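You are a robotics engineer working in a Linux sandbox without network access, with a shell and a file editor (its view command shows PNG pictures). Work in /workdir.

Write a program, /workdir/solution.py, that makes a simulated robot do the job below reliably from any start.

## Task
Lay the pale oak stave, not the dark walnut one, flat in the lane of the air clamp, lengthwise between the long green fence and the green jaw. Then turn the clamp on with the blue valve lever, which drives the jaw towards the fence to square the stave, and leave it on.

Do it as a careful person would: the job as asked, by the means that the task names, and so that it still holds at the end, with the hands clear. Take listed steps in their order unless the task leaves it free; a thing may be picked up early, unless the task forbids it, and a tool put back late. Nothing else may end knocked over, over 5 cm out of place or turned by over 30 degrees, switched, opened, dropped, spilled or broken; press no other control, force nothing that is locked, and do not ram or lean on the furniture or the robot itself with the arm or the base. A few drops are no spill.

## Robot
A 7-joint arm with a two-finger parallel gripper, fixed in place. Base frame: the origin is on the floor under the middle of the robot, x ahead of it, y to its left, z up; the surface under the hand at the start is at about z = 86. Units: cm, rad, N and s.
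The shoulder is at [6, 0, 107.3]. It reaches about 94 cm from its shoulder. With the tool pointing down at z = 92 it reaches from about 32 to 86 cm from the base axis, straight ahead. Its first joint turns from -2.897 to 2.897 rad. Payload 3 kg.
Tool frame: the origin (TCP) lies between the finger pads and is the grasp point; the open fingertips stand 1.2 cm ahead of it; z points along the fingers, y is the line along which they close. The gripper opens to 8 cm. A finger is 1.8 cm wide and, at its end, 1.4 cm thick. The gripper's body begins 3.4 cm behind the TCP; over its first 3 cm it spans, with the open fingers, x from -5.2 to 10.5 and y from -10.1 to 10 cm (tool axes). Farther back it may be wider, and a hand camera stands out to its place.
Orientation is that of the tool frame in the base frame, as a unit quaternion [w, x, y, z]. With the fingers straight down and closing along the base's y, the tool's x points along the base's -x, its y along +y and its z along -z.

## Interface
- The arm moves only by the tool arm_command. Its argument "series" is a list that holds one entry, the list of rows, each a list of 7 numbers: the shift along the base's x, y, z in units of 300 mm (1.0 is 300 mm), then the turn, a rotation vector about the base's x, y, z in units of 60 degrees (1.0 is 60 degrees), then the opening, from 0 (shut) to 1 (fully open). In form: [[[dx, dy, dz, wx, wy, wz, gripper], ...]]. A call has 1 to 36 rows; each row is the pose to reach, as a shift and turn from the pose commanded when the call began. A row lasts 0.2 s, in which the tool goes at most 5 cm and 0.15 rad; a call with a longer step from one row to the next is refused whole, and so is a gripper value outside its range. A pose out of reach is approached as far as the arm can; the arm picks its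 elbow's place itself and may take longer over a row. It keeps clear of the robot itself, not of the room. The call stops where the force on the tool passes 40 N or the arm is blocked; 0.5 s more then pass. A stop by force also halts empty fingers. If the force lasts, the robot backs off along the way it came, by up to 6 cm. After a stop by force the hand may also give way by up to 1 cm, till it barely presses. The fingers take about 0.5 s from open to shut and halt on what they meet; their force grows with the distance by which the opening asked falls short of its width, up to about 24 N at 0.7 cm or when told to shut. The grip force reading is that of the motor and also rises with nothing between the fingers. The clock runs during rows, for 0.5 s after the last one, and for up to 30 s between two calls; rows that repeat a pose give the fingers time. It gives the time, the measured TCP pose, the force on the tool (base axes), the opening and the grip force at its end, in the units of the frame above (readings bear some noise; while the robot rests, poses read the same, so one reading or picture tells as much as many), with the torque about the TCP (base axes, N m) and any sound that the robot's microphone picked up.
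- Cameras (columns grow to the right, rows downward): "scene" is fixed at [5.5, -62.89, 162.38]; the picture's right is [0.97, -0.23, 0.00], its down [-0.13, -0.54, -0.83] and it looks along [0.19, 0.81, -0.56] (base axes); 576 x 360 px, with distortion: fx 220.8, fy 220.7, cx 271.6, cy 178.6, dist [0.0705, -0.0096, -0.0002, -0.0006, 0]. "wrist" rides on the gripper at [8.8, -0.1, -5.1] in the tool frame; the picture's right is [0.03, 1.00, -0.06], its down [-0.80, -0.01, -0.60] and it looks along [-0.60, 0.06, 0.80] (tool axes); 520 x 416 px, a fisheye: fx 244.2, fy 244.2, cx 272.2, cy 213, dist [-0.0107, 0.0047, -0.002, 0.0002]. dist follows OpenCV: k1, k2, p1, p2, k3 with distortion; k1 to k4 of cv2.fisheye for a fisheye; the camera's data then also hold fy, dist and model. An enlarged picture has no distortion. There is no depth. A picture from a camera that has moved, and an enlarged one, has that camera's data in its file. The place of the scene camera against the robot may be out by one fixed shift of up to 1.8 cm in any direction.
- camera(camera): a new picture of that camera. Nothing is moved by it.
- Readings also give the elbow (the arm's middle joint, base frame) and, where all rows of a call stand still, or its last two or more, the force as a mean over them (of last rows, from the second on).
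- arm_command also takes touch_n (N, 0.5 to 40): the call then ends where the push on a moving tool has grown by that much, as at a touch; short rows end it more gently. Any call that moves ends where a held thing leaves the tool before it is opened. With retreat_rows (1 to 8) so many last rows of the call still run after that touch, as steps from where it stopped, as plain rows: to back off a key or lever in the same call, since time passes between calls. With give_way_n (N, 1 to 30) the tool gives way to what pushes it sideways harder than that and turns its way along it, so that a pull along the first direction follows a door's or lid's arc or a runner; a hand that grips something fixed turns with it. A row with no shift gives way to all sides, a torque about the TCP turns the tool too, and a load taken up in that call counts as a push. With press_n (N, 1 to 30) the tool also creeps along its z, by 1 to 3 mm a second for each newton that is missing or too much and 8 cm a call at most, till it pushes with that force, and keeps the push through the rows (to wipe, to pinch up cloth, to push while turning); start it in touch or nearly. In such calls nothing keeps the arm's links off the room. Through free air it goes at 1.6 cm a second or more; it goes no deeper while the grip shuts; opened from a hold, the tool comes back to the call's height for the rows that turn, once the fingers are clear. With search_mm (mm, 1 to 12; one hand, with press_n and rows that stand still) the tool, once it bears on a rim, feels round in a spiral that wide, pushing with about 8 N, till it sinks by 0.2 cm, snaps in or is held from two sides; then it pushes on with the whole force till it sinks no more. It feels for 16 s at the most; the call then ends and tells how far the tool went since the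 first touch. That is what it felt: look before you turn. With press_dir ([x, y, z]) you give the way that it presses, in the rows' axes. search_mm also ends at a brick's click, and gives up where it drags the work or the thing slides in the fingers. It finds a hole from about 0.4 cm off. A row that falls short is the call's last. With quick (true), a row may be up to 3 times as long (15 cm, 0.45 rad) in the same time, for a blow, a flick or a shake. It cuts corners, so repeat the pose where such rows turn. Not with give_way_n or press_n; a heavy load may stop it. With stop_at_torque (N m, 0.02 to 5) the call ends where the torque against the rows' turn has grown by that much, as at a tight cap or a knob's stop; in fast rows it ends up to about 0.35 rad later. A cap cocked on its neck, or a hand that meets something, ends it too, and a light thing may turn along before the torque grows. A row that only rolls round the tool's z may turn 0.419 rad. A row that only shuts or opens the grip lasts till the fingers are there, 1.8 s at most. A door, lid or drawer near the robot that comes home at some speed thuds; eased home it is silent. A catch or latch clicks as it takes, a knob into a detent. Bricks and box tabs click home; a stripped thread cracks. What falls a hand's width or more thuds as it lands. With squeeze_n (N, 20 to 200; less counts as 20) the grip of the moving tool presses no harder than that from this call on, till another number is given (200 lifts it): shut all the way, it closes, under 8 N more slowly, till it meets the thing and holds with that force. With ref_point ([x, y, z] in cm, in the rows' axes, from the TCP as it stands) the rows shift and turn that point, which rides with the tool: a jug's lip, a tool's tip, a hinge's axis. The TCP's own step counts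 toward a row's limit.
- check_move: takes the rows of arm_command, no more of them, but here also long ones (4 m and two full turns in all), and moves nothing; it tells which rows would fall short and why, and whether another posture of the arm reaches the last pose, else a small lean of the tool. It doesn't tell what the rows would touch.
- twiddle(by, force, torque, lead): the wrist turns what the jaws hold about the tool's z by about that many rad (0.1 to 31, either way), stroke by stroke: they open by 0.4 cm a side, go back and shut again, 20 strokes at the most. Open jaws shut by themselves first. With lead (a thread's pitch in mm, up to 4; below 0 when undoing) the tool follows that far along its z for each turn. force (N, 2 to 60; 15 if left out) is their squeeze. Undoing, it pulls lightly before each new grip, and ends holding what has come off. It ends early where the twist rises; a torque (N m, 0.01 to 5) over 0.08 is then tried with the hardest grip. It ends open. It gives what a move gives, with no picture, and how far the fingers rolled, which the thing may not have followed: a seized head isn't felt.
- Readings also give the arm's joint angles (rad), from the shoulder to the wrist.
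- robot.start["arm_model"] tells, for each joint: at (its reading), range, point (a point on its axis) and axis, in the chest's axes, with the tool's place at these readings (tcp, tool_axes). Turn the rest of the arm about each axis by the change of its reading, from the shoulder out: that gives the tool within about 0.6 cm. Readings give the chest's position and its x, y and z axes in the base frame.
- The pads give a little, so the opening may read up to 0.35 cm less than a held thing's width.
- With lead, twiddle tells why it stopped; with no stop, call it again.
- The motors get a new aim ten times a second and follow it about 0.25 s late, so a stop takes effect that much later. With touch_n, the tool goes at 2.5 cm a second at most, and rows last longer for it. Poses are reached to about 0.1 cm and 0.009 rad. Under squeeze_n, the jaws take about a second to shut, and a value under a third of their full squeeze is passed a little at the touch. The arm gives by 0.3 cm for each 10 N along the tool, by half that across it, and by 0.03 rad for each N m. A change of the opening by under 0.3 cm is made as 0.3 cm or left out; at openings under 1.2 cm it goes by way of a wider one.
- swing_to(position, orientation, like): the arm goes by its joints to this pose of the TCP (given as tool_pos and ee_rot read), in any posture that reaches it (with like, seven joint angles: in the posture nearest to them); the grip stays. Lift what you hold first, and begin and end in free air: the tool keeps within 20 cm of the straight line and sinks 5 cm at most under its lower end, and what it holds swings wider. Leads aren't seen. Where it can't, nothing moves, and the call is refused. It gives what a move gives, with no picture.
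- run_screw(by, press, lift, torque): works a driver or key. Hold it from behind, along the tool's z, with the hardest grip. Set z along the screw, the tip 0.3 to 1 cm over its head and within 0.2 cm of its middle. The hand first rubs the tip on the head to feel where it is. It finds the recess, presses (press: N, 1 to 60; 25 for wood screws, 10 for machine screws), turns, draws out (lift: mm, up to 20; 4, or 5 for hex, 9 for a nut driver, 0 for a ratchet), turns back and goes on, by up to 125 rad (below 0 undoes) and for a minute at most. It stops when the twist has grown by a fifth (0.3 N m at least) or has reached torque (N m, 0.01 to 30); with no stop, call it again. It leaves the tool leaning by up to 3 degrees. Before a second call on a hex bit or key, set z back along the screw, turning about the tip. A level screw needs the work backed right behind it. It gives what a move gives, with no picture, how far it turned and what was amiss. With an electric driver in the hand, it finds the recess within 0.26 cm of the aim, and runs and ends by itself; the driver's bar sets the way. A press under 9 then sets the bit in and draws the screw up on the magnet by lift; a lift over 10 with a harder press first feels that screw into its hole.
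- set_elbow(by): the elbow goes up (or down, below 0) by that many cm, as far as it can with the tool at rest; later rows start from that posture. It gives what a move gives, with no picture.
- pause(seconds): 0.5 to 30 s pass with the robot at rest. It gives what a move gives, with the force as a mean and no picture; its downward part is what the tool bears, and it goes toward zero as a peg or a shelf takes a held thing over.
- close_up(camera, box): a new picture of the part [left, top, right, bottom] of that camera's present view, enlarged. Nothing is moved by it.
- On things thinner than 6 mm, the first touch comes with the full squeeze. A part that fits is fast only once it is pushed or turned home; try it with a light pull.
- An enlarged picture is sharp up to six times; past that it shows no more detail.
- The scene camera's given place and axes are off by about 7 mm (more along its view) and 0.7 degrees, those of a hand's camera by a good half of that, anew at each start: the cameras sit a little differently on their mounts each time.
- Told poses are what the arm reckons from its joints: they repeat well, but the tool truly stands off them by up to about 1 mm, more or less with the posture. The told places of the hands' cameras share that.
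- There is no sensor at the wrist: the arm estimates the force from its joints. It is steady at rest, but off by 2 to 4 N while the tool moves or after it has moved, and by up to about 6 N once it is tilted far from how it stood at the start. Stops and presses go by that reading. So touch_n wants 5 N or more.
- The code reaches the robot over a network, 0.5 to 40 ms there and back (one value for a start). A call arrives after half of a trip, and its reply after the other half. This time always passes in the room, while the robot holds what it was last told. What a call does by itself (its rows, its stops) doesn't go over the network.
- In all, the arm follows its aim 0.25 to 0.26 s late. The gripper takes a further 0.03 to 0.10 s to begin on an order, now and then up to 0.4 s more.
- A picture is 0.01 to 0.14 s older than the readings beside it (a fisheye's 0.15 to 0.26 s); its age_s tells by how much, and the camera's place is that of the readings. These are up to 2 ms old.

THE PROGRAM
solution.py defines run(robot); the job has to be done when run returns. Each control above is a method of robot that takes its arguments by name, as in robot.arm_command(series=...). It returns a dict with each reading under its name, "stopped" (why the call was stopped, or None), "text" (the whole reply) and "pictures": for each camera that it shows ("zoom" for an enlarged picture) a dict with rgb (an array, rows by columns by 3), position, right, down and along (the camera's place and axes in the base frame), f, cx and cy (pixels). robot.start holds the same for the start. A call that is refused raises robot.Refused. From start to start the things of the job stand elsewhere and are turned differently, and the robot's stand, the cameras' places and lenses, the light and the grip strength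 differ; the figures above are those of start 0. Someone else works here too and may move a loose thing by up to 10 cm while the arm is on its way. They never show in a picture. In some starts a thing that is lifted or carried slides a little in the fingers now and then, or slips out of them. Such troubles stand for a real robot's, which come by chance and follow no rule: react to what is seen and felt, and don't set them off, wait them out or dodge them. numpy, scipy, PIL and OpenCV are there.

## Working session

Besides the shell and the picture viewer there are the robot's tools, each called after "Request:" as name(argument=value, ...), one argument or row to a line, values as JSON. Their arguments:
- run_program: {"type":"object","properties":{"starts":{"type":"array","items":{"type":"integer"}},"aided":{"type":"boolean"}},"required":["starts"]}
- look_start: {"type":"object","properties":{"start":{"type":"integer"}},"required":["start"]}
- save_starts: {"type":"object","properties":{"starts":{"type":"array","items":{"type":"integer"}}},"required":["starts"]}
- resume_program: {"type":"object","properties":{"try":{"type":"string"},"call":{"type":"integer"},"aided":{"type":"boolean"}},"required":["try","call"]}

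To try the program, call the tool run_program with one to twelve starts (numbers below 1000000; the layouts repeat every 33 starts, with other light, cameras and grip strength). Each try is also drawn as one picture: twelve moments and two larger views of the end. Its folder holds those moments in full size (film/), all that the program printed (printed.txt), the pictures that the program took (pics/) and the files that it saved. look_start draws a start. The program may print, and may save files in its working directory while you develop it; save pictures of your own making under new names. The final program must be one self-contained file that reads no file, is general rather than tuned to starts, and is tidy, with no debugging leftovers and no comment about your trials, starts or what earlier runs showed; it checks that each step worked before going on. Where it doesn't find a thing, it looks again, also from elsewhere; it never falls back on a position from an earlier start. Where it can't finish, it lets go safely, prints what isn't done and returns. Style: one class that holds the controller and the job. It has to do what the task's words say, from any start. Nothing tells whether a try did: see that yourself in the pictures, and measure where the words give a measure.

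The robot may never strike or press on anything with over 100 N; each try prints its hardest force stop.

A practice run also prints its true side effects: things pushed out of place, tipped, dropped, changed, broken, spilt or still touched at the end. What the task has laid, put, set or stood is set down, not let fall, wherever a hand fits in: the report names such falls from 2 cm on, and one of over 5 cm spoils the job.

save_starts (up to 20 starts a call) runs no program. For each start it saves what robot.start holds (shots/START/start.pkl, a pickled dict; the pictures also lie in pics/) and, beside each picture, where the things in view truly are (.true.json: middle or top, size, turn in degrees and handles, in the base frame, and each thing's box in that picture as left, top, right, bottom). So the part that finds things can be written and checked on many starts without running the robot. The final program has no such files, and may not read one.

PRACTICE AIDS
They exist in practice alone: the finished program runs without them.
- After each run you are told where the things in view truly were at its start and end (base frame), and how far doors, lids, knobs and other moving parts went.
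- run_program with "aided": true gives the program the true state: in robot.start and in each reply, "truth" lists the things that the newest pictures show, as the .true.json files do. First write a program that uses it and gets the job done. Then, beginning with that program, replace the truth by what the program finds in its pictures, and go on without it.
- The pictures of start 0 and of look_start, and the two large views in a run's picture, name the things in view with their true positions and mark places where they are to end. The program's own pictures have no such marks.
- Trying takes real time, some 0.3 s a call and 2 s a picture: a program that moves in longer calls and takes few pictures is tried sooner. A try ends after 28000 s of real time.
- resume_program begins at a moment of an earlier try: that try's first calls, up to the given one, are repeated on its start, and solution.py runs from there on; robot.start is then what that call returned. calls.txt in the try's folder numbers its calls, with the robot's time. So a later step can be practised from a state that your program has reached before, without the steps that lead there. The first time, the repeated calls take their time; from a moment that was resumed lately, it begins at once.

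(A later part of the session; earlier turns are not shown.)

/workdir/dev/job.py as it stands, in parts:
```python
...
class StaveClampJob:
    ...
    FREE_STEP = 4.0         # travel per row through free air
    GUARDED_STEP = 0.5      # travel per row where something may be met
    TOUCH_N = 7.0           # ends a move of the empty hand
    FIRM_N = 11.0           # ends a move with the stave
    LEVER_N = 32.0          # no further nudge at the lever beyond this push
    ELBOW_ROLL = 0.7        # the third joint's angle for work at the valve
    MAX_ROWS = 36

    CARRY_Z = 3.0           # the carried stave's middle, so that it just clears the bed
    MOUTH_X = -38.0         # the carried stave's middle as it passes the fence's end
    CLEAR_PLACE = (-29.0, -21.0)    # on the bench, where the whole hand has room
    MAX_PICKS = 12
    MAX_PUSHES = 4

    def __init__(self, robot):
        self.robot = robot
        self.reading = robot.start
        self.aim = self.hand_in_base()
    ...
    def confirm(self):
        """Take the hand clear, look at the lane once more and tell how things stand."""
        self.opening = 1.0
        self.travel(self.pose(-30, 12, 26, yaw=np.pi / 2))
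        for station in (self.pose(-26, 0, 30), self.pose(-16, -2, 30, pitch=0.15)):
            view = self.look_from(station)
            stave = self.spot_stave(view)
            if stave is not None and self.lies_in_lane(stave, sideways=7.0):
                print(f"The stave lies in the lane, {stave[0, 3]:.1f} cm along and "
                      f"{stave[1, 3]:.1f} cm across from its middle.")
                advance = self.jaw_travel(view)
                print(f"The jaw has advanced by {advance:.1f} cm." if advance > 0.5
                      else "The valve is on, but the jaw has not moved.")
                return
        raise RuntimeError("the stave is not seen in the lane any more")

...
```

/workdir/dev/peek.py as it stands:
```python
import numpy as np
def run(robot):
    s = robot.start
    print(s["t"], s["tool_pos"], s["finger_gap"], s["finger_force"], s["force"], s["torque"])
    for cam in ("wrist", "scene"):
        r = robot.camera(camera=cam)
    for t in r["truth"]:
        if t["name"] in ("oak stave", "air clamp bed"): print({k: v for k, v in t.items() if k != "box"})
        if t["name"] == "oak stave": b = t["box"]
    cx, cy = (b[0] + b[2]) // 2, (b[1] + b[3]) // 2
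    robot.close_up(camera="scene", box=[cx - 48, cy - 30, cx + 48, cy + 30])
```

Request:
resume_program(
  try="024_start3040",
  call=64,
  aided=true,
)

```text
start 3040: the program crashed; ended at 116 s after 2 calls; force stops 0; side effects: stave a is still touched; picture: runs/027_start3040/film.png
truly, at the start (base frame, cm): oak stave middle [68.8, 14.6, 86.9], turned 47.0 degrees; air clamp bed top [65.7, 40.7, 87.4], turned 43.0 degrees; air clamp valve middle [37.7, 54.8, 96.4], turned to 0.0 degrees (shut 0.0, open 90.0)
truly, at the end (base frame, cm): oak stave middle [40.9, 11.6, 90.5], turned 43.0 degrees; air clamp bed top [65.7, 40.7, 87.4], turned 43.0 degrees; air clamp valve middle [37.7, 54.8, 96.4], turned to 0.0 degrees (shut 0.0, open 90.0); air clamp jaw middle [58.1, 48.7, 89.3], slid to 0.0 (shut 0.0, open 11.0); stave tenons drawer middle [71.9, 32.7, 67.0], slid to 0.0 (shut 0.0, open 40.8)
truly, parts that move: air clamp valve turns from 0 (shut) to 90 (open) degrees: 0 at the start, 0 to 0 on the way, 0 at the end; air clamp jaw slides from 0 (shut) to 110 (open) mm: 0 at the start, 0 to 0 on the way, 0 at the end; stave tenons drawer slides from 0 (shut) to 408 (open) mm: 0 at the start, 0 to 0 on the way, 0 at the end
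115.8 [40.94, 11.64, 90.54] 6.0 34.3 [0.9, -0.6, -4.6] [0.15, 0.06, -0.06]
{'name': 'oak stave', 'centre': [40.9, 11.6, 90.5], 'size': [26.0, 6.0, 3.0], 'yaw': 43.0, 'tilt': 0, 'foot_top_z': [89.0, 92.0]}
Traceback (most recent call last):
  File "solution.py", line 9, in run
    if t["name"] == "oak stave": b = t["box"]
                                     ~^^^^^^^
KeyError: 'box'
```

Request:
resume_program(
  try="024_start3026",
  call=41,
  aided=true,
)

```text
start 3026: the program crashed; ended at 81 s after 2 calls; force stops 0; side effects: stave a is still touched; picture: runs/028_start3026/film.png
truly, at the start (base frame, cm): oak stave middle [62.0, 24.3, 87.6], turned 47.0 degrees; air clamp bed top [56.8, 49.3, 88.1], turned 48.0 degrees; air clamp valve middle [27.6, 60.9, 97.1], turned to 0.0 degrees (shut 0.0, open 90.0)
truly, at the end (base frame, cm): oak stave middle [35.2, 17.5, 89.2], turned 48.0 degrees; air clamp bed top [56.8, 49.3, 88.1], turned 48.0 degrees; air clamp jaw middle [48.5, 56.6, 90.0], slid to 0.0 (shut 0.0, open 11.0); stave tenons drawer middle [63.6, 42.0, 67.7], slid to 0.0 (shut 0.0, open 40.8)
truly, parts that move: air clamp valve turns from 0 (shut) to 90 (open) degrees: 0 at the start, 0 to 0 on the way, 0 at the end; air clamp jaw slides from 0 (shut) to 110 (open) mm: 0 at the start, 0 to 0 on the way, 0 at the end; stave tenons drawer slides from 0 (shut) to 408 (open) mm: 0 at the start, 0 to 0 on the way, 0 at the end
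80.7 [35.27, 17.6, 91.25] 5.98 23.0 [-0.5, -0.1, -2.1] [0.03, -0.04, -0.03]
{'name': 'oak stave', 'centre': [35.2, 17.5, 89.2], 'size': [26.0, 6.0, 3.0], 'yaw': 48.0, 'tilt': 0, 'foot_top_z': [87.7, 90.7]}
Traceback (most recent call last):
  File "solution.py", line 9, in run
    if t["name"] == "oak stave": b = t["box"]
                                     ~^^^^^^^
KeyError: 'box'
```

```bash
cd /workdir && cp solution.py dev/peek.py && cp dev/job.py solution.py
```

```text
(no output)
```

```bash
cd /workdir && cat > dev/peek.py <<'E'
def run(robot):
    s = robot.start
    print(s["t"], s["tool_pos"], s["finger_gap"], s["finger_force"], s["force"], s["torque"], s["stopped"])
    r = robot.camera(camera="wrist")
    for t in r["truth"]:
        if t["name"] == "oak stave": print({k: v for k, v in t.items() if k != "box"})
E
cp dev/peek.py solution.py
```

```text
(no output)
```

Request:
resume_program(
  try="024_start3040",
  call=65,
  aided=true,
)

```text
start 3040: the program ran to its end; ended at 119 s after 1 calls; force stops 0; side effects: stave a is still touched; picture: runs/029_start3040/film.png
truly, at the start (base frame, cm): oak stave middle [68.8, 14.6, 86.9], turned 47.0 degrees; air clamp bed top [65.7, 40.7, 87.4], turned 43.0 degrees; air clamp valve middle [37.7, 54.8, 96.4], turned to 0.0 degrees (shut 0.0, open 90.0)
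truly, at the end (base frame, cm): oak stave middle [42.4, 18.6, 90.5], turned 43.0 degrees; air clamp bed top [65.7, 40.7, 87.4], turned 43.0 degrees; air clamp valve middle [37.7, 54.8, 96.4], turned to 0.0 degrees (shut 0.0, open 90.0); air clamp jaw middle [58.1, 48.7, 89.3], slid to 0.0 (shut 0.0, open 11.0); stave tenons drawer middle [71.9, 32.7, 67.0], slid to 0.0 (shut 0.0, open 40.8)
truly, parts that move: air clamp valve turns from 0 (shut) to 90 (open) degrees: 0 at the start, 0 to 0 on the way, 0 at the end; air clamp jaw slides from 0 (shut) to 110 (open) mm: 0 at the start, 0 to 0 on the way, 0 at the end; stave tenons drawer slides from 0 (shut) to 408 (open) mm: 0 at the start, 0 to 0 on the way, 0 at the end
119.5 [42.45, 18.57, 90.55] 6.0 34.3 [0.0, -1.2, -4.3] [0.15, -0.05, -0.06] None
{'name': 'oak stave', 'centre': [42.4, 18.6, 90.5], 'size': [26.0, 6.0, 3.0], 'yaw': 43.0, 'tilt': 0, 'foot_top_z': [89.0, 92.0]}
```

```bash
cd /workdir && cp dev/job.py solution.py; grep -vE "align|match_stave" runs/015_start1006/log.txt | awk -F'[][]' '$2>60 && $2<110' | cut -c1-200
```

```text
[62.0]   send 12 {'touch_n': 7.0} op 1.0 -> True (-29.06 -21.05 3.92 | 0.3 0.1 0.0) F [-0.1  0.2 -0.4] gap 8.0 0.1 None 
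[62.0] look 8 (-29.06 -21.05 3.92 | 0.3 0.1 0.0)
[63.0] still_there => True 
[63.0] hover => True 
[65.5]   send 10 {'touch_n': 7.0} op 1.0 -> True (-29.01 -20.98 -0.50 | 0.3 0.1 0.0) F [ 0.9 -1.3 -0.3] gap 8.0 0.1 None 
[67.3]   send 5 {} op 0.0 -> True (-29.02 -20.98 -0.51 | 0.3 -0.0 0.1) F [-0.  -0.6  2. ] gap 6.01 37.9 None 
[67.3] take => True 
[69.6]   send 9 {} op 0.0 -> True (-29.08 -21.00 2.97 | 0.3 0.2 -0.1) F [ 0.6 -0.  -4.6] gap 5.98 36.5 None 
[73.9]   send 19 {'touch_n': 10.0} op 0.0 -> True (-38.03 -21.01 3.00 | 0.3 0.1 0.0) F [ 1.2 -0.6 -3.7] gap 5.98 37.7 None 
[81.2]   send 34 {'touch_n': 10.0} op 0.0 -> True (-38.00 -5.01 3.01 | 0.3 0.1 0.0) F [ 1.1 -1.3 -3.9] gap 5.98 37.0 None 
[82.9]   send 17 {'touch_n': 10.0} op 0.0 -> False (-36.98 -3.95 2.92 | -0.1 0.6 0.1) F [-2.5  0.2 -2.6] gap 5.98 37.4 stopped in row 6: the force on the tool changed by as much as was asked; the comm
[84.0]   send 22 {'touch_n': 6.0} op 0.0 -> False (-36.99 -3.97 2.79 | -0.1 0.3 0.1) F [-3.3 -2.  -4.4] gap 5.98 36.9 stopped in row 3: the force on the tool changed by as much as was asked; the comma
[84.0] set_down => True 
[84.0] carry => False 
[86.2]   send 5 {} op 1.0 -> True (-36.99 -3.97 2.80 | -0.1 0.4 0.0) F [ 1.3 -1.4 -0.7] gap 7.98 0.1 None 
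[88.1]   send 7 {} op 1.0 -> True (-36.87 -3.98 13.05 | -0.1 -0.0 -0.3) F [ 0.7 -0.  -0.3] gap 7.98 0.1 None 
[89.4]   send 4 {} op 1.0 -> True (-33.83 -3.98 19.99 | 0.5 16.9 -0.1) F [ 2.  -0.2 -0.6] gap 7.98 0.0 None 
[89.4] look 9 (-33.83 -3.98 19.99 | 0.5 16.9 -0.1)
[90.4] spot_stave => (-37.22 -3.64 -0.50 | -3.4 0.0 0.0) base (34.43 16.88 86.54 | 44.6 0.0 0.0)
[90.4] plan_grip => ['(-37.22 -3.64 -0.40 | -3.4 0.0 0.0)', True] 
[92.0]   send 4 {} op 1.0 -> True (-37.27 -3.70 9.09 | -3.6 0.2 0.1) F [ 1.1 -0.5  0. ] gap 7.98 0.0 None 
[95.0]   send 12 {'touch_n': 7.0} op 1.0 -> True (-37.16 -3.60 3.93 | -3.6 -0.1 -0.3) F [ 1.2 -0.6  0.7] gap 7.98 0.0 None 
[95.0] look 10 (-37.16 -3.60 3.93 | -3.6 -0.1 -0.3)
[96.0] still_there => True 
[96.0] hover => True 
[98.5]   send 10 {'touch_n': 7.0} op 1.0 -> True (-37.15 -3.61 -0.46 | -3.6 -0.1 -0.3) F [ 0.6 -1.2 -0.9] gap 7.98 0.0 None 
[100.2]   send 5 {} op 0.0 -> True (-37.17 -3.60 -0.45 | -3.5 -0.2 -0.2) F [-0.1 -0.8 -0.2] gap 6.01 38.5 None 
[100.2] take => True 
[102.6]   send 9 {} op 0.0 -> True (-37.22 -3.60 3.00 | -3.5 -0.1 -0.3) F [ 0.9 -0.9 -4.7] gap 6.01 38.0 None 
[103.9]   send 14 {'touch_n': 10.0} op 0.0 -> False (-35.95 -2.75 3.21 | -2.6 -0.2 -0.3) F [ 1.2 -0.5  0. ] gap 0.0 29.2 stopped in row 5: the held thing left the tool; the commanded pose is now the m
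[103.9] set_down => False 
[103.9] carry => False 
[105.9]   send 5 {} op 1.0 -> True (-36.01 -2.82 3.19 | -2.6 -0.2 -0.3) F [ 0.9 -1.  -1. ] gap 7.97 0.0 None 
[107.6]   send 6 {} op 1.0 -> True (-36.07 -2.80 12.91 | -2.6 -0.1 -0.3) F [ 0.3 -0.4 -0.8] gap 7.97 0.1 None 
[108.9]   send 4 {} op 1.0 -> True (-34.09 -2.80 19.98 | -0.0 17.1 -0.2) F [2.1 0.1 0. ] gap 7.97 0.0 None 
[108.9] look 11 (-34.09 -2.80 19.98 | -0.0 17.1 -0.2)
[109.9] spot_stave => (-36.43 -4.19 0.51 | -5.4 -5.0 -0.0) base (35.37 17.10 87.55 | 42.6 -5.0 0.0)
[109.9] plan_grip => ['(-36.44 -4.19 0.61 | -5.4 -5.0 -0.0)', True] 
```

```bash
cd /workdir && python3 - <<'E'
p='dev/job.py'; s=open(p).read()
a="    CARRY_Z = 3.0           # the carried stave's middle, so that it just clears the bed\n"
b="    CARRY_Z = 3.9           # the carried stave's middle: low, yet clear of the bed if it slides down\n"
assert a in s; s=s.replace(a,b)
a='''{stave[0, 3]:.1f} cm along and "
                      f"{stave[1, 3]:.1f} cm across'''
b='''{abs(stave[0, 3]):.1f} cm along and "
                      f"{abs(stave[1, 3]):.1f} cm across'''
assert a in s; s=s.replace(a,b)
open(p,'w').write(s)
E
cp dev/job.py solution.py; python3 -c "import ast;ast.parse(open('/workdir/solution.py').read())"; python3 -c "print([(s,s%33) for s in range(4026,4038)])"
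```

```text
[(4026, 0), (4027, 1), (4028, 2), (4029, 3), (4030, 4), (4031, 5), (4032, 6), (4033, 7), (4034, 8), (4035, 9), (4036, 10), (4037, 11)]
```

Request:
run_program(
  starts=[4026,4027,4028,4029,4030,4031,4032,4033,4034,4035,4036],
)

```text
start 4026: the program ran to its end; ended at 143 s after 70 calls; force stops 0; side effects: none; picture: runs/030_start4026/film.png
truly, at the start (base frame, cm): oak stave middle [65.4, 11.8, 87.6], turned 45.0 degrees; air clamp bed top [65.4, 35.1, 88.1], turned 39.0 degrees; air clamp valve middle [38.6, 51.5, 97.1], turned to 0.0 degrees (shut 0.0, open 90.0)
truly, at the end (base frame, cm): oak stave middle [65.5, 35.1, 89.6], turned 39.0 degrees; air clamp bed top [65.4, 35.1, 88.1], turned 39.0 degrees; air clamp valve middle [32.5, 52.1, 97.1], turned to 90.0 degrees (shut 0.0, open 90.0); air clamp jaw middle [58.5, 43.7, 90.0], slid to 0.0 (shut 0.0, open 11.0)
truly, parts that move: air clamp valve turns from 0 (shut) to 90 (open) degrees: 0 at the start, 0 to 90 on the way, 90 at the end; air clamp jaw slides from 0 (shut) to 110 (open) mm: 0 at the start, 0 to 0 on the way, 0 at the end
The valve lever stands at 88 degrees.
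The stave lies in the lane, 0.1 cm along and 0.1 cm across from its middle.
The valve is on, but the jaw has not moved.

start 4027: the program ran to its end; ended at 145 s after 72 calls; force stops 0; side effects: none; picture: runs/030_start4027/film.png
truly, at the start (base frame, cm): oak stave middle [71.1, 21.0, 87.6], turned -117.0 degrees; air clamp bed top [62.7, 46.2, 88.1], turned 46.0 degrees; air clamp valve middle [34.2, 59.2, 97.1], turned to 0.0 degrees (shut 0.0, open 90.0)
truly, at the end (base frame, cm): oak stave middle [62.8, 46.2, 89.6], turned -134.0 degrees; air clamp bed top [62.7, 46.2, 88.1], turned 46.0 degrees; air clamp valve middle [28.0, 59.1, 97.1], turned to 90.0 degrees (shut 0.0, open 90.0); air clamp jaw middle [54.9, 53.8, 89.9], slid to 0.0 (shut 0.0, open 11.0)
truly, parts that move: air clamp valve turns from 0 (shut) to 90 (open) degrees: 0 at the start, 0 to 90 on the way, 90 at the end; air clamp jaw slides from 0 (shut) to 110 (open) mm: 0 at the start, 0 to 0 on the way, 0 at the end; stave tenons drawer slides from 0 (shut) to 408 (open) mm: 57.3 at the start, 57.3 to 57.3 on the way, 57.3 at the end
The valve lever stands at 89 degrees.
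The stave lies in the lane, 0.1 cm along and 0.0 cm across from its middle.
The valve is on, but the jaw has not moved.

start 4028: the program ran to its end; ended at 146 s after 70 calls; force stops 0; side effects: none; picture: runs/030_start4028/film.png
truly, at the start (base frame, cm): oak stave middle [62.6, 22.1, 87.7], turned 49.0 degrees; air clamp bed top [60.1, 47.2, 88.2], turned 44.0 degrees; air clamp valve middle [31.9, 60.8, 97.2], turned to 0.0 degrees (shut 0.0, open 90.0)
truly, at the end (base frame, cm): oak stave middle [60.1, 47.1, 89.7], turned 44.0 degrees; air clamp bed top [60.1, 47.2, 88.2], turned 44.0 degrees; air clamp valve middle [25.7, 60.9, 97.2], turned to 90.0 degrees (shut 0.0, open 90.0); air clamp jaw middle [52.4, 55.1, 90.1], slid to 0.0 (shut 0.0, open 11.0)
truly, parts that move: air clamp valve turns from 0 (shut) to 90 (open) degrees: 0 at the start, 0 to 90 on the way, 90 at the end; air clamp jaw slides from 0 (shut) to 110 (open) mm: 0 at the start, 0 to 0 on the way, 0 at the end; stave tenons drawer slides from 0 (shut) to 408 (open) mm: 0 at the start, 0 to 0 on the way, 0 at the end
The valve lever stands at 89 degrees.
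The stave lies in the lane, 0.1 cm along and 0.1 cm across from its middle.
The valve is on, but the jaw has not moved.

start 4029: the program ran to its end; ended at 146 s after 70 calls; force stops 0; side effects: none; picture: runs/030_start4029/film.png
truly, at the start (base frame, cm): oak stave middle [63.5, 21.7, 88.2], turned 13.0 degrees; air clamp bed top [60.2, 49.0, 88.7], turned 46.0 degrees; air clamp valve middle [31.7, 62.1, 97.7], turned to 0.0 degrees (shut 0.0, open 90.0)
truly, at the end (base frame, cm): oak stave middle [60.3, 49.0, 90.2], turned 46.0 degrees; air clamp bed top [60.2, 49.0, 88.7], turned 46.0 degrees; air clamp valve middle [25.5, 62.0, 97.7], turned to 90.0 degrees (shut 0.0, open 90.0); air clamp jaw middle [52.4, 56.7, 90.5], slid to 0.0 (shut 0.0, open 11.0)
truly, parts that move: air clamp valve turns from 0 (shut) to 90 (open) degrees: 0 at the start, 0 to 90 on the way, 90 at the end; air clamp jaw slides from 0 (shut) to 110 (open) mm: 0 at the start, 0 to 0 on the way, 0 at the end
The valve lever stands at 88 degrees.
The stave lies in the lane, 0.1 cm along and 0.0 cm across from its middle.
The valve is on, but the jaw has not moved.

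start 4030: the program ran to its end; ended at 178 s after 91 calls; force stops 0; side effects: none; picture: runs/030_start4030/film.png
truly, at the start (base frame, cm): oak stave middle [68.8, 14.6, 87.0], turned 47.0 degrees; air clamp bed top [65.7, 40.7, 87.6], turned 43.0 degrees; air clamp valve middle [37.7, 54.8, 96.6], turned to 0.0 degrees (shut 0.0, open 90.0)
truly, at the end (base frame, cm): oak stave middle [65.7, 40.6, 89.0], turned 43.0 degrees; air clamp bed top [65.7, 40.7, 87.6], turned 43.0 degrees; air clamp valve middle [31.5, 55.0, 96.6], turned to 90.0 degrees (shut 0.0, open 90.0); air clamp jaw middle [58.1, 48.7, 89.4], slid to 0.0 (shut 0.0, open 11.0)
truly, parts that move: air clamp valve turns from 0 (shut) to 90 (open) degrees: 0 at the start, 0 to 90 on the way, 90 at the end; air clamp jaw slides from 0 (shut) to 110 (open) mm: 0 at the start, 0 to 0 on the way, 0 at the end
The stave is not seen where it was; looking again.
The stave left the fingers; picking it up again.
The valve lever stands at 89 degrees.
The stave lies in the lane, 0.0 cm along and 0.1 cm across from its middle.
The valve is on, but the jaw has not moved.

start 4031: the program ran to its end; ended at 146 s after 70 calls; force stops 0; side effects: none; picture: runs/030_start4031/film.png
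truly, at the start (base frame, cm): oak stave middle [59.1, 29.9, 87.6], turned 55.0 degrees; air clamp bed top [56.4, 52.9, 88.1], turned 50.0 degrees; air clamp valve middle [26.9, 63.5, 97.1], turned to 0.0 degrees (shut 0.0, open 90.0)
truly, at the end (base frame, cm): oak stave middle [56.5, 52.9, 89.6], turned 50.0 degrees; air clamp bed top [56.4, 52.9, 88.1], turned 50.0 degrees; air clamp valve middle [20.8, 62.9, 97.1], turned to 90.0 degrees (shut 0.0, open 90.0); air clamp jaw middle [48.0, 59.9, 90.0], slid to 0.0 (shut 0.0, open 11.0)
truly, parts that move: air clamp valve turns from 0 (shut) to 90 (open) degrees: 0 at the start, 0 to 90 on the way, 90 at the end; air clamp jaw slides from 0 (shut) to 110 (open) mm: 0 at the start, 0 to 0 on the way, 0 at the end
The valve lever stands at 89 degrees.
The stave lies in the lane, 0.0 cm along and 0.1 cm across from its middle.
The valve is on, but the jaw has not moved.

start 4032: the program ran to its end; ended at 147 s after 69 calls; force stops 0; side effects: none; picture: runs/030_start4032/film.png
truly, at the start (base frame, cm): oak stave middle [71.0, 16.9, 86.9], turned -162.0 degrees; air clamp bed top [67.4, 42.6, 87.4], turned 41.0 degrees; air clamp valve middle [39.9, 57.8, 96.4], turned to 0.0 degrees (shut 0.0, open 90.0)
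truly, at the end (base frame, cm): oak stave middle [67.3, 42.6, 88.9], turned -139.0 degrees; air clamp bed top [67.4, 42.6, 87.4], turned 41.0 degrees; air clamp valve middle [33.8, 58.2, 96.4], turned to 90.0 degrees (shut 0.0, open 90.0); air clamp jaw middle [60.1, 50.9, 89.3], slid to 0.0 (shut 0.0, open 11.0)
truly, parts that move: air clamp valve turns from 0 (shut) to 90 (open) degrees: 0 at the start, 0 to 90 on the way, 90 at the end; air clamp jaw slides from 0 (shut) to 110 (open) mm: 0 at the start, 0 to 0 on the way, 0 at the end; stave tenons drawer slides from 0 (shut) to 408 (open) mm: 0 at the start, 0 to 0 on the way, 0 at the end
The valve lever stands at 88 degrees.
The stave lies in the lane, 0.0 cm along and 0.0 cm across from its middle.
The valve is on, but the jaw has not moved.

start 4033: the program ran to its end; ended at 145 s after 71 calls; force stops 0; side effects: none; picture: runs/030_start4033/film.png
truly, at the start (base frame, cm): oak stave middle [66.5, 24.8, 87.9], turned 45.0 degrees; air clamp bed top [65.5, 45.9, 88.4], turned 43.0 degrees; air clamp valve middle [37.7, 60.3, 97.4], turned to 0.0 degrees (shut 0.0, open 90.0)
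truly, at the end (base frame, cm): oak stave middle [65.6, 45.9, 89.9], turned 43.0 degrees; air clamp bed top [65.5, 45.9, 88.4], turned 43.0 degrees; air clamp valve middle [31.5, 60.5, 97.4], turned to 90.0 degrees (shut 0.0, open 90.0); air clamp jaw middle [58.0, 53.9, 90.3], slid to 0.0 (shut 0.0, open 11.0)
truly, parts that move: air clamp valve turns from 0 (shut) to 90 (open) degrees: 0 at the start, 0 to 90 on the way, 90 at the end; air clamp jaw slides from 0 (shut) to 110 (open) mm: 0 at the start, 0 to 0 on the way, 0 at the end
The valve lever stands at 89 degrees.
The stave lies in the lane, 0.0 cm along and 0.1 cm across from its middle.
The valve is on, but the jaw has not moved.

start 4034: the program ran to its end; ended at 156 s after 80 calls; force stops 0; side effects: none; picture: runs/030_start4034/film.png
truly, at the start (base frame, cm): oak stave middle [67.1, 20.7, 88.4], turned 43.0 degrees; air clamp bed top [66.5, 41.9, 88.9], turned 43.0 degrees; air clamp valve middle [38.5, 56.0, 97.9], turned to 0.0 degrees (shut 0.0, open 90.0)
truly, at the end (base frame, cm): oak stave middle [66.6, 41.9, 90.4], turned 43.0 degrees; air clamp bed top [66.5, 41.9, 88.9], turned 43.0 degrees; air clamp valve middle [32.3, 56.2, 97.9], turned to 90.0 degrees (shut 0.0, open 90.0); air clamp jaw middle [59.0, 49.9, 90.8], slid to 0.0 (shut 0.0, open 11.0)
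truly, parts that move: air clamp valve turns from 0 (shut) to 90 (open) degrees: 0 at the start, 0 to 90 on the way, 90 at the end; air clamp jaw slides from 0 (shut) to 110 (open) mm: 0 at the start, 0 to 0 on the way, 0 at the end
The stave is not seen where it was; looking again.
The valve lever stands at 89 degrees.
The stave lies in the lane, 0.1 cm along and 0.0 cm across from its middle.
The valve is on, but the jaw has not moved.

start 4035: the program ran to its end; ended at 145 s after 71 calls; force stops 0; side effects: none; picture: runs/030_start4035/film.png
truly, at the start (base frame, cm): oak stave middle [63.4, 22.8, 87.5], turned 57.0 degrees; air clamp bed top [59.1, 45.7, 88.0], turned 51.0 degrees; air clamp valve middle [29.6, 56.2, 97.0], turned to 0.0 degrees (shut 0.0, open 90.0)
truly, at the end (base frame, cm): oak stave middle [59.1, 45.7, 89.5], turned 51.0 degrees; air clamp bed top [59.1, 45.7, 88.0], turned 51.0 degrees; air clamp valve middle [23.4, 55.6, 97.0], turned to 90.0 degrees (shut 0.0, open 90.0); air clamp jaw middle [50.6, 52.7, 89.9], slid to 0.0 (shut 0.0, open 11.0)
truly, parts that move: air clamp valve turns from 0 (shut) to 90 (open) degrees: 0 at the start, 0 to 90 on the way, 90 at the end; air clamp jaw slides from 0 (shut) to 110 (open) mm: 0 at the start, 0 to 0 on the way, 0 at the end; stave tenons drawer slides from 0 (shut) to 408 (open) mm: 0 at the start, 0 to 0 on the way, 0 at the end
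The valve lever stands at 89 degrees.
The stave lies in the lane, 0.0 cm along and 0.0 cm across from its middle.
The valve is on, but the jaw has not moved.

start 4036: the program ran to its end; ended at 154 s after 80 calls; force stops 0; side effects: none; picture: runs/030_start4036/film.png
truly, at the start (base frame, cm): oak stave middle [69.6, 8.5, 87.8], turned -119.0 degrees; air clamp bed top [68.7, 34.3, 88.3], turned 39.0 degrees; air clamp valve middle [41.8, 50.3, 97.3], turned to 0.0 degrees (shut 0.0, open 90.0)
truly, at the end (base frame, cm): oak stave middle [68.7, 34.1, 89.8], turned -141.0 degrees; air clamp bed top [68.7, 34.3, 88.3], turned 39.0 degrees; air clamp valve middle [35.6, 50.9, 97.3], turned to 90.0 degrees (shut 0.0, open 90.0); air clamp jaw middle [61.7, 42.8, 90.1], slid to 0.0 (shut 0.0, open 11.0)
truly, parts that move: air clamp valve turns from 0 (shut) to 90 (open) degrees: 0 at the start, 0 to 90 on the way, 90 at the end; air clamp jaw slides from 0 (shut) to 110 (open) mm: 0 at the start, 0 to 0 on the way, 0 at the end; stave tenons drawer slides from 0 (shut) to 408 (open) mm: 72.9 at the start, 72.9 to 72.9 on the way, 72.9 at the end
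The stave is not seen where it was; looking again.
The valve lever stands at 90 degrees.
The stave lies in the lane, 0.1 cm along and 0.1 cm across from its middle.
The valve is on, but the jaw has not moved.
```

Request:
run_program(
  starts=[51227,51228,51229,51230,51231,51232,51233,51234,51235,51236,51237],
)

```text
start 51227: the program ran to its end; ended at 162 s after 82 calls; force stops 0; side effects: none; picture: runs/031_start51227/film.png
truly, at the start (base frame, cm): oak stave middle [64.3, 28.8, 87.0], turned 52.0 degrees; air clamp bed top [61.8, 50.6, 87.5], turned 50.0 degrees; air clamp valve middle [32.5, 61.5, 96.5], turned to 0.0 degrees (shut 0.0, open 90.0)
truly, at the end (base frame, cm): oak stave middle [61.8, 50.5, 89.0], turned 50.0 degrees; air clamp bed top [61.8, 50.6, 87.5], turned 50.0 degrees; air clamp valve middle [26.3, 61.0, 96.5], turned to 90.0 degrees (shut 0.0, open 90.0); air clamp jaw middle [53.4, 57.7, 89.4], slid to 0.0 (shut 0.0, open 11.0)
truly, parts that move: air clamp valve turns from 0 (shut) to 90 (open) degrees: 0 at the start, 0 to 90 on the way, 90 at the end; air clamp jaw slides from 0 (shut) to 110 (open) mm: 0 at the start, 0 to 0 on the way, 0 at the end; stave tenons drawer slides from 0 (shut) to 408 (open) mm: 0 at the start, 0 to 0 on the way, 0 at the end
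The stave left the fingers; picking it up again.
The valve lever stands at 90 degrees.
The stave lies in the lane, 0.0 cm along and 0.1 cm across from its middle.
The valve is on, but the jaw has not moved.

start 51228: the program ran to its end; ended at 155 s after 78 calls; force stops 0; side effects: none; picture: runs/031_start51228/film.png
truly, at the start (base frame, cm): oak stave middle [62.0, -40.3, 87.5], turned -6.0 degrees; air clamp bed top [77.2, -19.8, 88.0], turned -2.0 degrees; air clamp valve middle [67.9, 10.1, 97.0], turned to 0.0 degrees (shut 0.0, open 90.0)
truly, at the end (base frame, cm): oak stave middle [77.2, -19.8, 89.5], turned -2.0 degrees; air clamp bed top [77.2, -19.8, 88.0], turned -2.0 degrees; air clamp valve middle [63.7, 14.7, 97.0], turned to 90.0 degrees (shut 0.0, open 90.0); air clamp jaw middle [77.7, -8.8, 89.9], slid to 0.0 (shut 0.0, open 11.0)
truly, parts that move: air clamp valve turns from 0 (shut) to 90 (open) degrees: 0 at the start, 0 to 90 on the way, 90 at the end; air clamp jaw slides from 0 (shut) to 110 (open) mm: 0 at the start, 0 to 0 on the way, 0 at the end; stave tenons drawer slides from 0 (shut) to 408 (open) mm: 31.9 at the start, 31.9 to 31.9 on the way, 31.9 at the end
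The stave is not seen where it was; looking again.
The valve lever stands at 89 degrees.
The stave lies in the lane, 0.0 cm along and 0.0 cm across from its middle.
The valve is on, but the jaw has not moved.

start 51229: the program ran to its end; ended at 144 s after 70 calls; force stops 0; side effects: none; picture: runs/031_start51229/film.png
truly, at the start (base frame, cm): oak stave middle [73.8, 13.1, 88.2], turned 45.0 degrees; air clamp bed top [70.2, 39.9, 88.7], turned 42.0 degrees; air clamp valve middle [42.7, 54.9, 97.7], turned to 0.0 degrees (shut 0.0, open 90.0)
truly, at the end (base frame, cm): oak stave middle [70.2, 39.8, 90.2], turned 41.0 degrees; air clamp bed top [70.2, 39.9, 88.7], turned 42.0 degrees; air clamp valve middle [36.5, 55.3, 97.7], turned to 90.0 degrees (shut 0.0, open 90.0); air clamp jaw middle [62.9, 48.1, 90.6], slid to 0.0 (shut 0.0, open 11.0)
truly, parts that move: air clamp valve turns from 0 (shut) to 90 (open) degrees: 0 at the start, 0 to 90 on the way, 90 at the end; air clamp jaw slides from 0 (shut) to 110 (open) mm: 0 at the start, 0 to 0 on the way, 0 at the end
The valve lever stands at 89 degrees.
The stave lies in the lane, 0.1 cm along and 0.1 cm across from its middle.
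The valve is on, but the jaw has not moved.

start 51230: the program ran to its end; ended at 145 s after 70 calls; force stops 0; side effects: none; picture: runs/031_start51230/film.png
truly, at the start (base frame, cm): oak stave middle [70.9, 13.0, 87.6], turned 44.0 degrees; air clamp bed top [69.6, 39.9, 88.1], turned 40.0 degrees; air clamp valve middle [42.6, 55.9, 97.1], turned to 0.0 degrees (shut 0.0, open 90.0)
truly, at the end (base frame, cm): oak stave middle [69.6, 39.8, 89.6], turned 39.0 degrees; air clamp bed top [69.6, 39.9, 88.1], turned 40.0 degrees; air clamp valve middle [36.5, 56.5, 97.1], turned to 90.0 degrees (shut 0.0, open 90.0); air clamp jaw middle [62.6, 48.3, 90.0], slid to 0.0 (shut 0.0, open 11.0)
truly, parts that move: air clamp valve turns from 0 (shut) to 90 (open) degrees: 0 at the start, 0 to 90 on the way, 90 at the end; air clamp jaw slides from 0 (shut) to 110 (open) mm: 0 at the start, 0 to 0 on the way, 0 at the end; stave tenons drawer slides from 0 (shut) to 408 (open) mm: 0 at the start, 0 to 0 on the way, 0 at the end
The valve lever stands at 88 degrees.
The stave lies in the lane, 0.0 cm along and 0.1 cm across from its middle.
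The valve is on, but the jaw has not moved.

start 51231: the program ran to its end; ended at 143 s after 69 calls; force stops 0; side effects: none; picture: runs/031_start51231/film.png
truly, at the start (base frame, cm): oak stave middle [65.1, 22.9, 88.4], turned 42.0 degrees; air clamp bed top [64.1, 45.3, 88.9], turned 42.0 degrees; air clamp valve middle [36.6, 60.3, 97.9], turned to 0.0 degrees (shut 0.0, open 90.0)
truly, at the end (base frame, cm): oak stave middle [64.2, 45.3, 90.4], turned 42.0 degrees; air clamp bed top [64.1, 45.3, 88.9], turned 42.0 degrees; air clamp valve middle [30.4, 60.7, 97.9], turned to 90.0 degrees (shut 0.0, open 90.0); air clamp jaw middle [56.8, 53.5, 90.8], slid to 0.0 (shut 0.0, open 11.0)
truly, parts that move: air clamp valve turns from 0 (shut) to 90 (open) degrees: 0 at the start, 0 to 90 on the way, 90 at the end; air clamp jaw slides from 0 (shut) to 110 (open) mm: 0 at the start, 0 to 0 on the way, 0 at the end
The valve lever stands at 89 degrees.
The stave lies in the lane, 0.0 cm along and 0.1 cm across from its middle.
The valve is on, but the jaw has not moved.

start 51232: the program ran to its end; ended at 158 s after 80 calls; force stops 0; side effects: none; picture: runs/031_start51232/film.png
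truly, at the start (base frame, cm): oak stave middle [61.9, 22.7, 88.2], turned 54.0 degrees; air clamp bed top [56.6, 47.0, 88.7], turned 48.0 degrees; air clamp valve middle [27.6, 58.9, 97.7], turned to 0.0 degrees (shut 0.0, open 90.0); air clamp jaw middle [48.4, 54.4, 90.6], slid to 0.0 (shut 0.0, open 11.0)
truly, at the end (base frame, cm): oak stave middle [56.6, 47.0, 90.2], turned 48.0 degrees; air clamp bed top [56.6, 47.0, 88.7], turned 48.0 degrees; air clamp valve middle [21.4, 58.6, 97.7], turned to 90.0 degrees (shut 0.0, open 90.0); air clamp jaw middle [48.4, 54.4, 90.6], slid to 0.0 (shut 0.0, open 11.0)
truly, parts that move: air clamp valve turns from 0 (shut) to 90 (open) degrees: 0 at the start, 0 to 90 on the way, 90 at the end; air clamp jaw slides from 0 (shut) to 110 (open) mm: 0 at the start, 0 to 0 on the way, 0 at the end
The stave is not seen where it was; looking again.
The valve lever stands at 88 degrees.
The stave lies in the lane, 0.0 cm along and 0.0 cm across from its middle.
The valve is on, but the jaw has not moved.

start 51233: the program ran to its end; ended at 147 s after 70 calls; force stops 0; side effects: none; picture: runs/031_start51233/film.png
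truly, at the start (base frame, cm): oak stave middle [70.3, 14.3, 87.7], turned 43.0 degrees; air clamp bed top [69.1, 37.3, 88.2], turned 41.0 degrees; air clamp valve middle [41.8, 52.7, 97.2], turned to 0.0 degrees (shut 0.0, open 90.0)
truly, at the end (base frame, cm): oak stave middle [69.1, 37.3, 89.7], turned 41.0 degrees; air clamp bed top [69.1, 37.3, 88.2], turned 41.0 degrees; air clamp valve middle [35.6, 53.2, 97.2], turned to 90.0 degrees (shut 0.0, open 90.0); air clamp jaw middle [61.9, 45.6, 90.0], slid to 0.0 (shut 0.0, open 11.0)
truly, parts that move: air clamp valve turns from 0 (shut) to 90 (open) degrees: 0 at the start, 0 to 90 on the way, 90 at the end; air clamp jaw slides from 0 (shut) to 110 (open) mm: 0 at the start, 0 to 0 on the way, 0 at the end; stave tenons drawer slides from 0 (shut) to 408 (open) mm: 32.1 at the start, 32.1 to 32.1 on the way, 32.1 at the end
The valve lever stands at 89 degrees.
The stave lies in the lane, 0.1 cm along and 0.0 cm across from its middle.
The valve is on, but the jaw has not moved.

start 51234: the program ran to its end; ended at 146 s after 70 calls; force stops 0; side effects: none; picture: runs/031_start51234/film.png
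truly, at the start (base frame, cm): oak stave middle [66.5, 21.9, 86.7], turned 47.0 degrees; air clamp bed top [64.2, 44.3, 87.2], turned 46.0 degrees; air clamp valve middle [35.7, 57.4, 96.2], turned to 0.0 degrees (shut 0.0, open 90.0)
truly, at the end (base frame, cm): oak stave middle [64.2, 44.3, 88.7], turned 46.0 degrees; air clamp bed top [64.2, 44.3, 87.2], turned 46.0 degrees; air clamp valve middle [29.5, 57.3, 96.2], turned to 90.0 degrees (shut 0.0, open 90.0); air clamp jaw middle [56.4, 52.0, 89.1], slid to 0.0 (shut 0.0, open 11.0)
truly, parts that move: air clamp valve turns from 0 (shut) to 90 (open) degrees: 0 at the start, 0 to 90 on the way, 90 at the end; air clamp jaw slides from 0 (shut) to 110 (open) mm: 0 at the start, 0 to 0 on the way, 0 at the end; stave tenons drawer slides from 0 (shut) to 408 (open) mm: 79 at the start, 79 to 79 on the way, 79 at the end
The valve lever stands at 88 degrees.
The stave lies in the lane, 0.0 cm along and 0.0 cm across from its middle.
The valve is on, but the jaw has not moved.

start 51235: the program ran to its end; ended at 145 s after 72 calls; force stops 0; side effects: none; picture: runs/031_start51235/film.png
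truly, at the start (base frame, cm): oak stave middle [65.3, -21.1, 87.5], turned 12.0 degrees; air clamp bed top [79.3, -2.1, 88.0], turned 6.0 degrees; air clamp valve middle [65.8, 26.2, 97.0], turned to 0.0 degrees (shut 0.0, open 90.0)
truly, at the end (base frame, cm): oak stave middle [79.3, -2.1, 89.5], turned 6.0 degrees; air clamp bed top [79.3, -2.1, 88.0], turned 6.0 degrees; air clamp valve middle [61.0, 30.1, 97.0], turned to 90.0 degrees (shut 0.0, open 90.0); air clamp jaw middle [78.2, 8.8, 89.9], slid to 0.0 (shut 0.0, open 11.0)
truly, parts that move: air clamp valve turns from 0 (shut) to 90 (open) degrees: 0 at the start, 0 to 90 on the way, 90 at the end; air clamp jaw slides from 0 (shut) to 110 (open) mm: 0 at the start, 0 to 0 on the way, 0 at the end; stave tenons drawer slides from 0 (shut) to 408 (open) mm: 0 at the start, 0 to 0 on the way, 0 at the end
The valve lever stands at 90 degrees.
The stave lies in the lane, 0.1 cm along and 0.0 cm across from its middle.
The valve is on, but the jaw has not moved.

start 51236: the program ran to its end; ended at 165 s after 82 calls; force stops 0; side effects: none; picture: runs/031_start51236/film.png
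truly, at the start (base frame, cm): oak stave middle [71.8, 12.2, 88.0], turned -130.0 degrees; air clamp bed top [67.2, 37.9, 88.5], turned 41.0 degrees; air clamp valve middle [39.9, 53.3, 97.5], turned to 0.0 degrees (shut 0.0, open 90.0)
truly, at the end (base frame, cm): oak stave middle [66.9, 37.6, 90.0], turned -139.0 degrees; air clamp bed top [67.2, 37.9, 88.5], turned 41.0 degrees; air clamp valve middle [33.7, 53.8, 97.5], turned to 90.0 degrees (shut 0.0, open 90.0); air clamp jaw middle [60.1, 46.3, 90.3], slid to 0.0 (shut 0.0, open 11.0)
truly, parts that move: air clamp valve turns from 0 (shut) to 90 (open) degrees: 0 at the start, 0 to 90 on the way, 90 at the end; air clamp jaw slides from 0 (shut) to 110 (open) mm: 0 at the start, 0 to 0 on the way, 0 at the end; stave tenons drawer slides from 0 (shut) to 408 (open) mm: 0 at the start, 0 to 0 on the way, 0 at the end
The stave left the fingers; picking it up again.
The valve lever stands at 88 degrees.
The stave lies in the lane, 0.5 cm along and 0.0 cm across from its middle.
The valve is on, but the jaw has not moved.

start 51237: the program ran to its end; ended at 155 s after 79 calls; force stops 0; side effects: none; picture: runs/031_start51237/film.png
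truly, at the start (base frame, cm): oak stave middle [27.1, -68.2, 86.6], turned -43.0 degrees; air clamp bed top [52.0, -61.1, 87.2], turned -41.0 degrees; air clamp valve middle [63.2, -31.8, 96.2], turned to 0.0 degrees (shut 0.0, open 90.0)
truly, at the end (base frame, cm): oak stave middle [52.0, -61.1, 88.6], turned -41.0 degrees; air clamp bed top [52.0, -61.1, 87.2], turned -41.0 degrees; air clamp valve middle [62.7, -25.6, 96.2], turned to 90.0 degrees (shut 0.0, open 90.0); air clamp jaw middle [59.1, -52.7, 89.0], slid to 0.0 (shut 0.0, open 11.0)
truly, parts that move: air clamp valve turns from 0 (shut) to 90 (open) degrees: 0 at the start, 0 to 90 on the way, 90 at the end; air clamp jaw slides from 0 (shut) to 110 (open) mm: 0 at the start, 0 to 0 on the way, 0 at the end; stave tenons drawer slides from 0 (shut) to 408 (open) mm: 56.6 at the start, 56.6 to 56.6 on the way, 56.6 at the end
The stave is not seen where it was; looking again.
The valve lever stands at 89 degrees.
The stave lies in the lane, 0.0 cm along and 0.1 cm across from its middle.
The valve is on, but the jaw has not moved.
```

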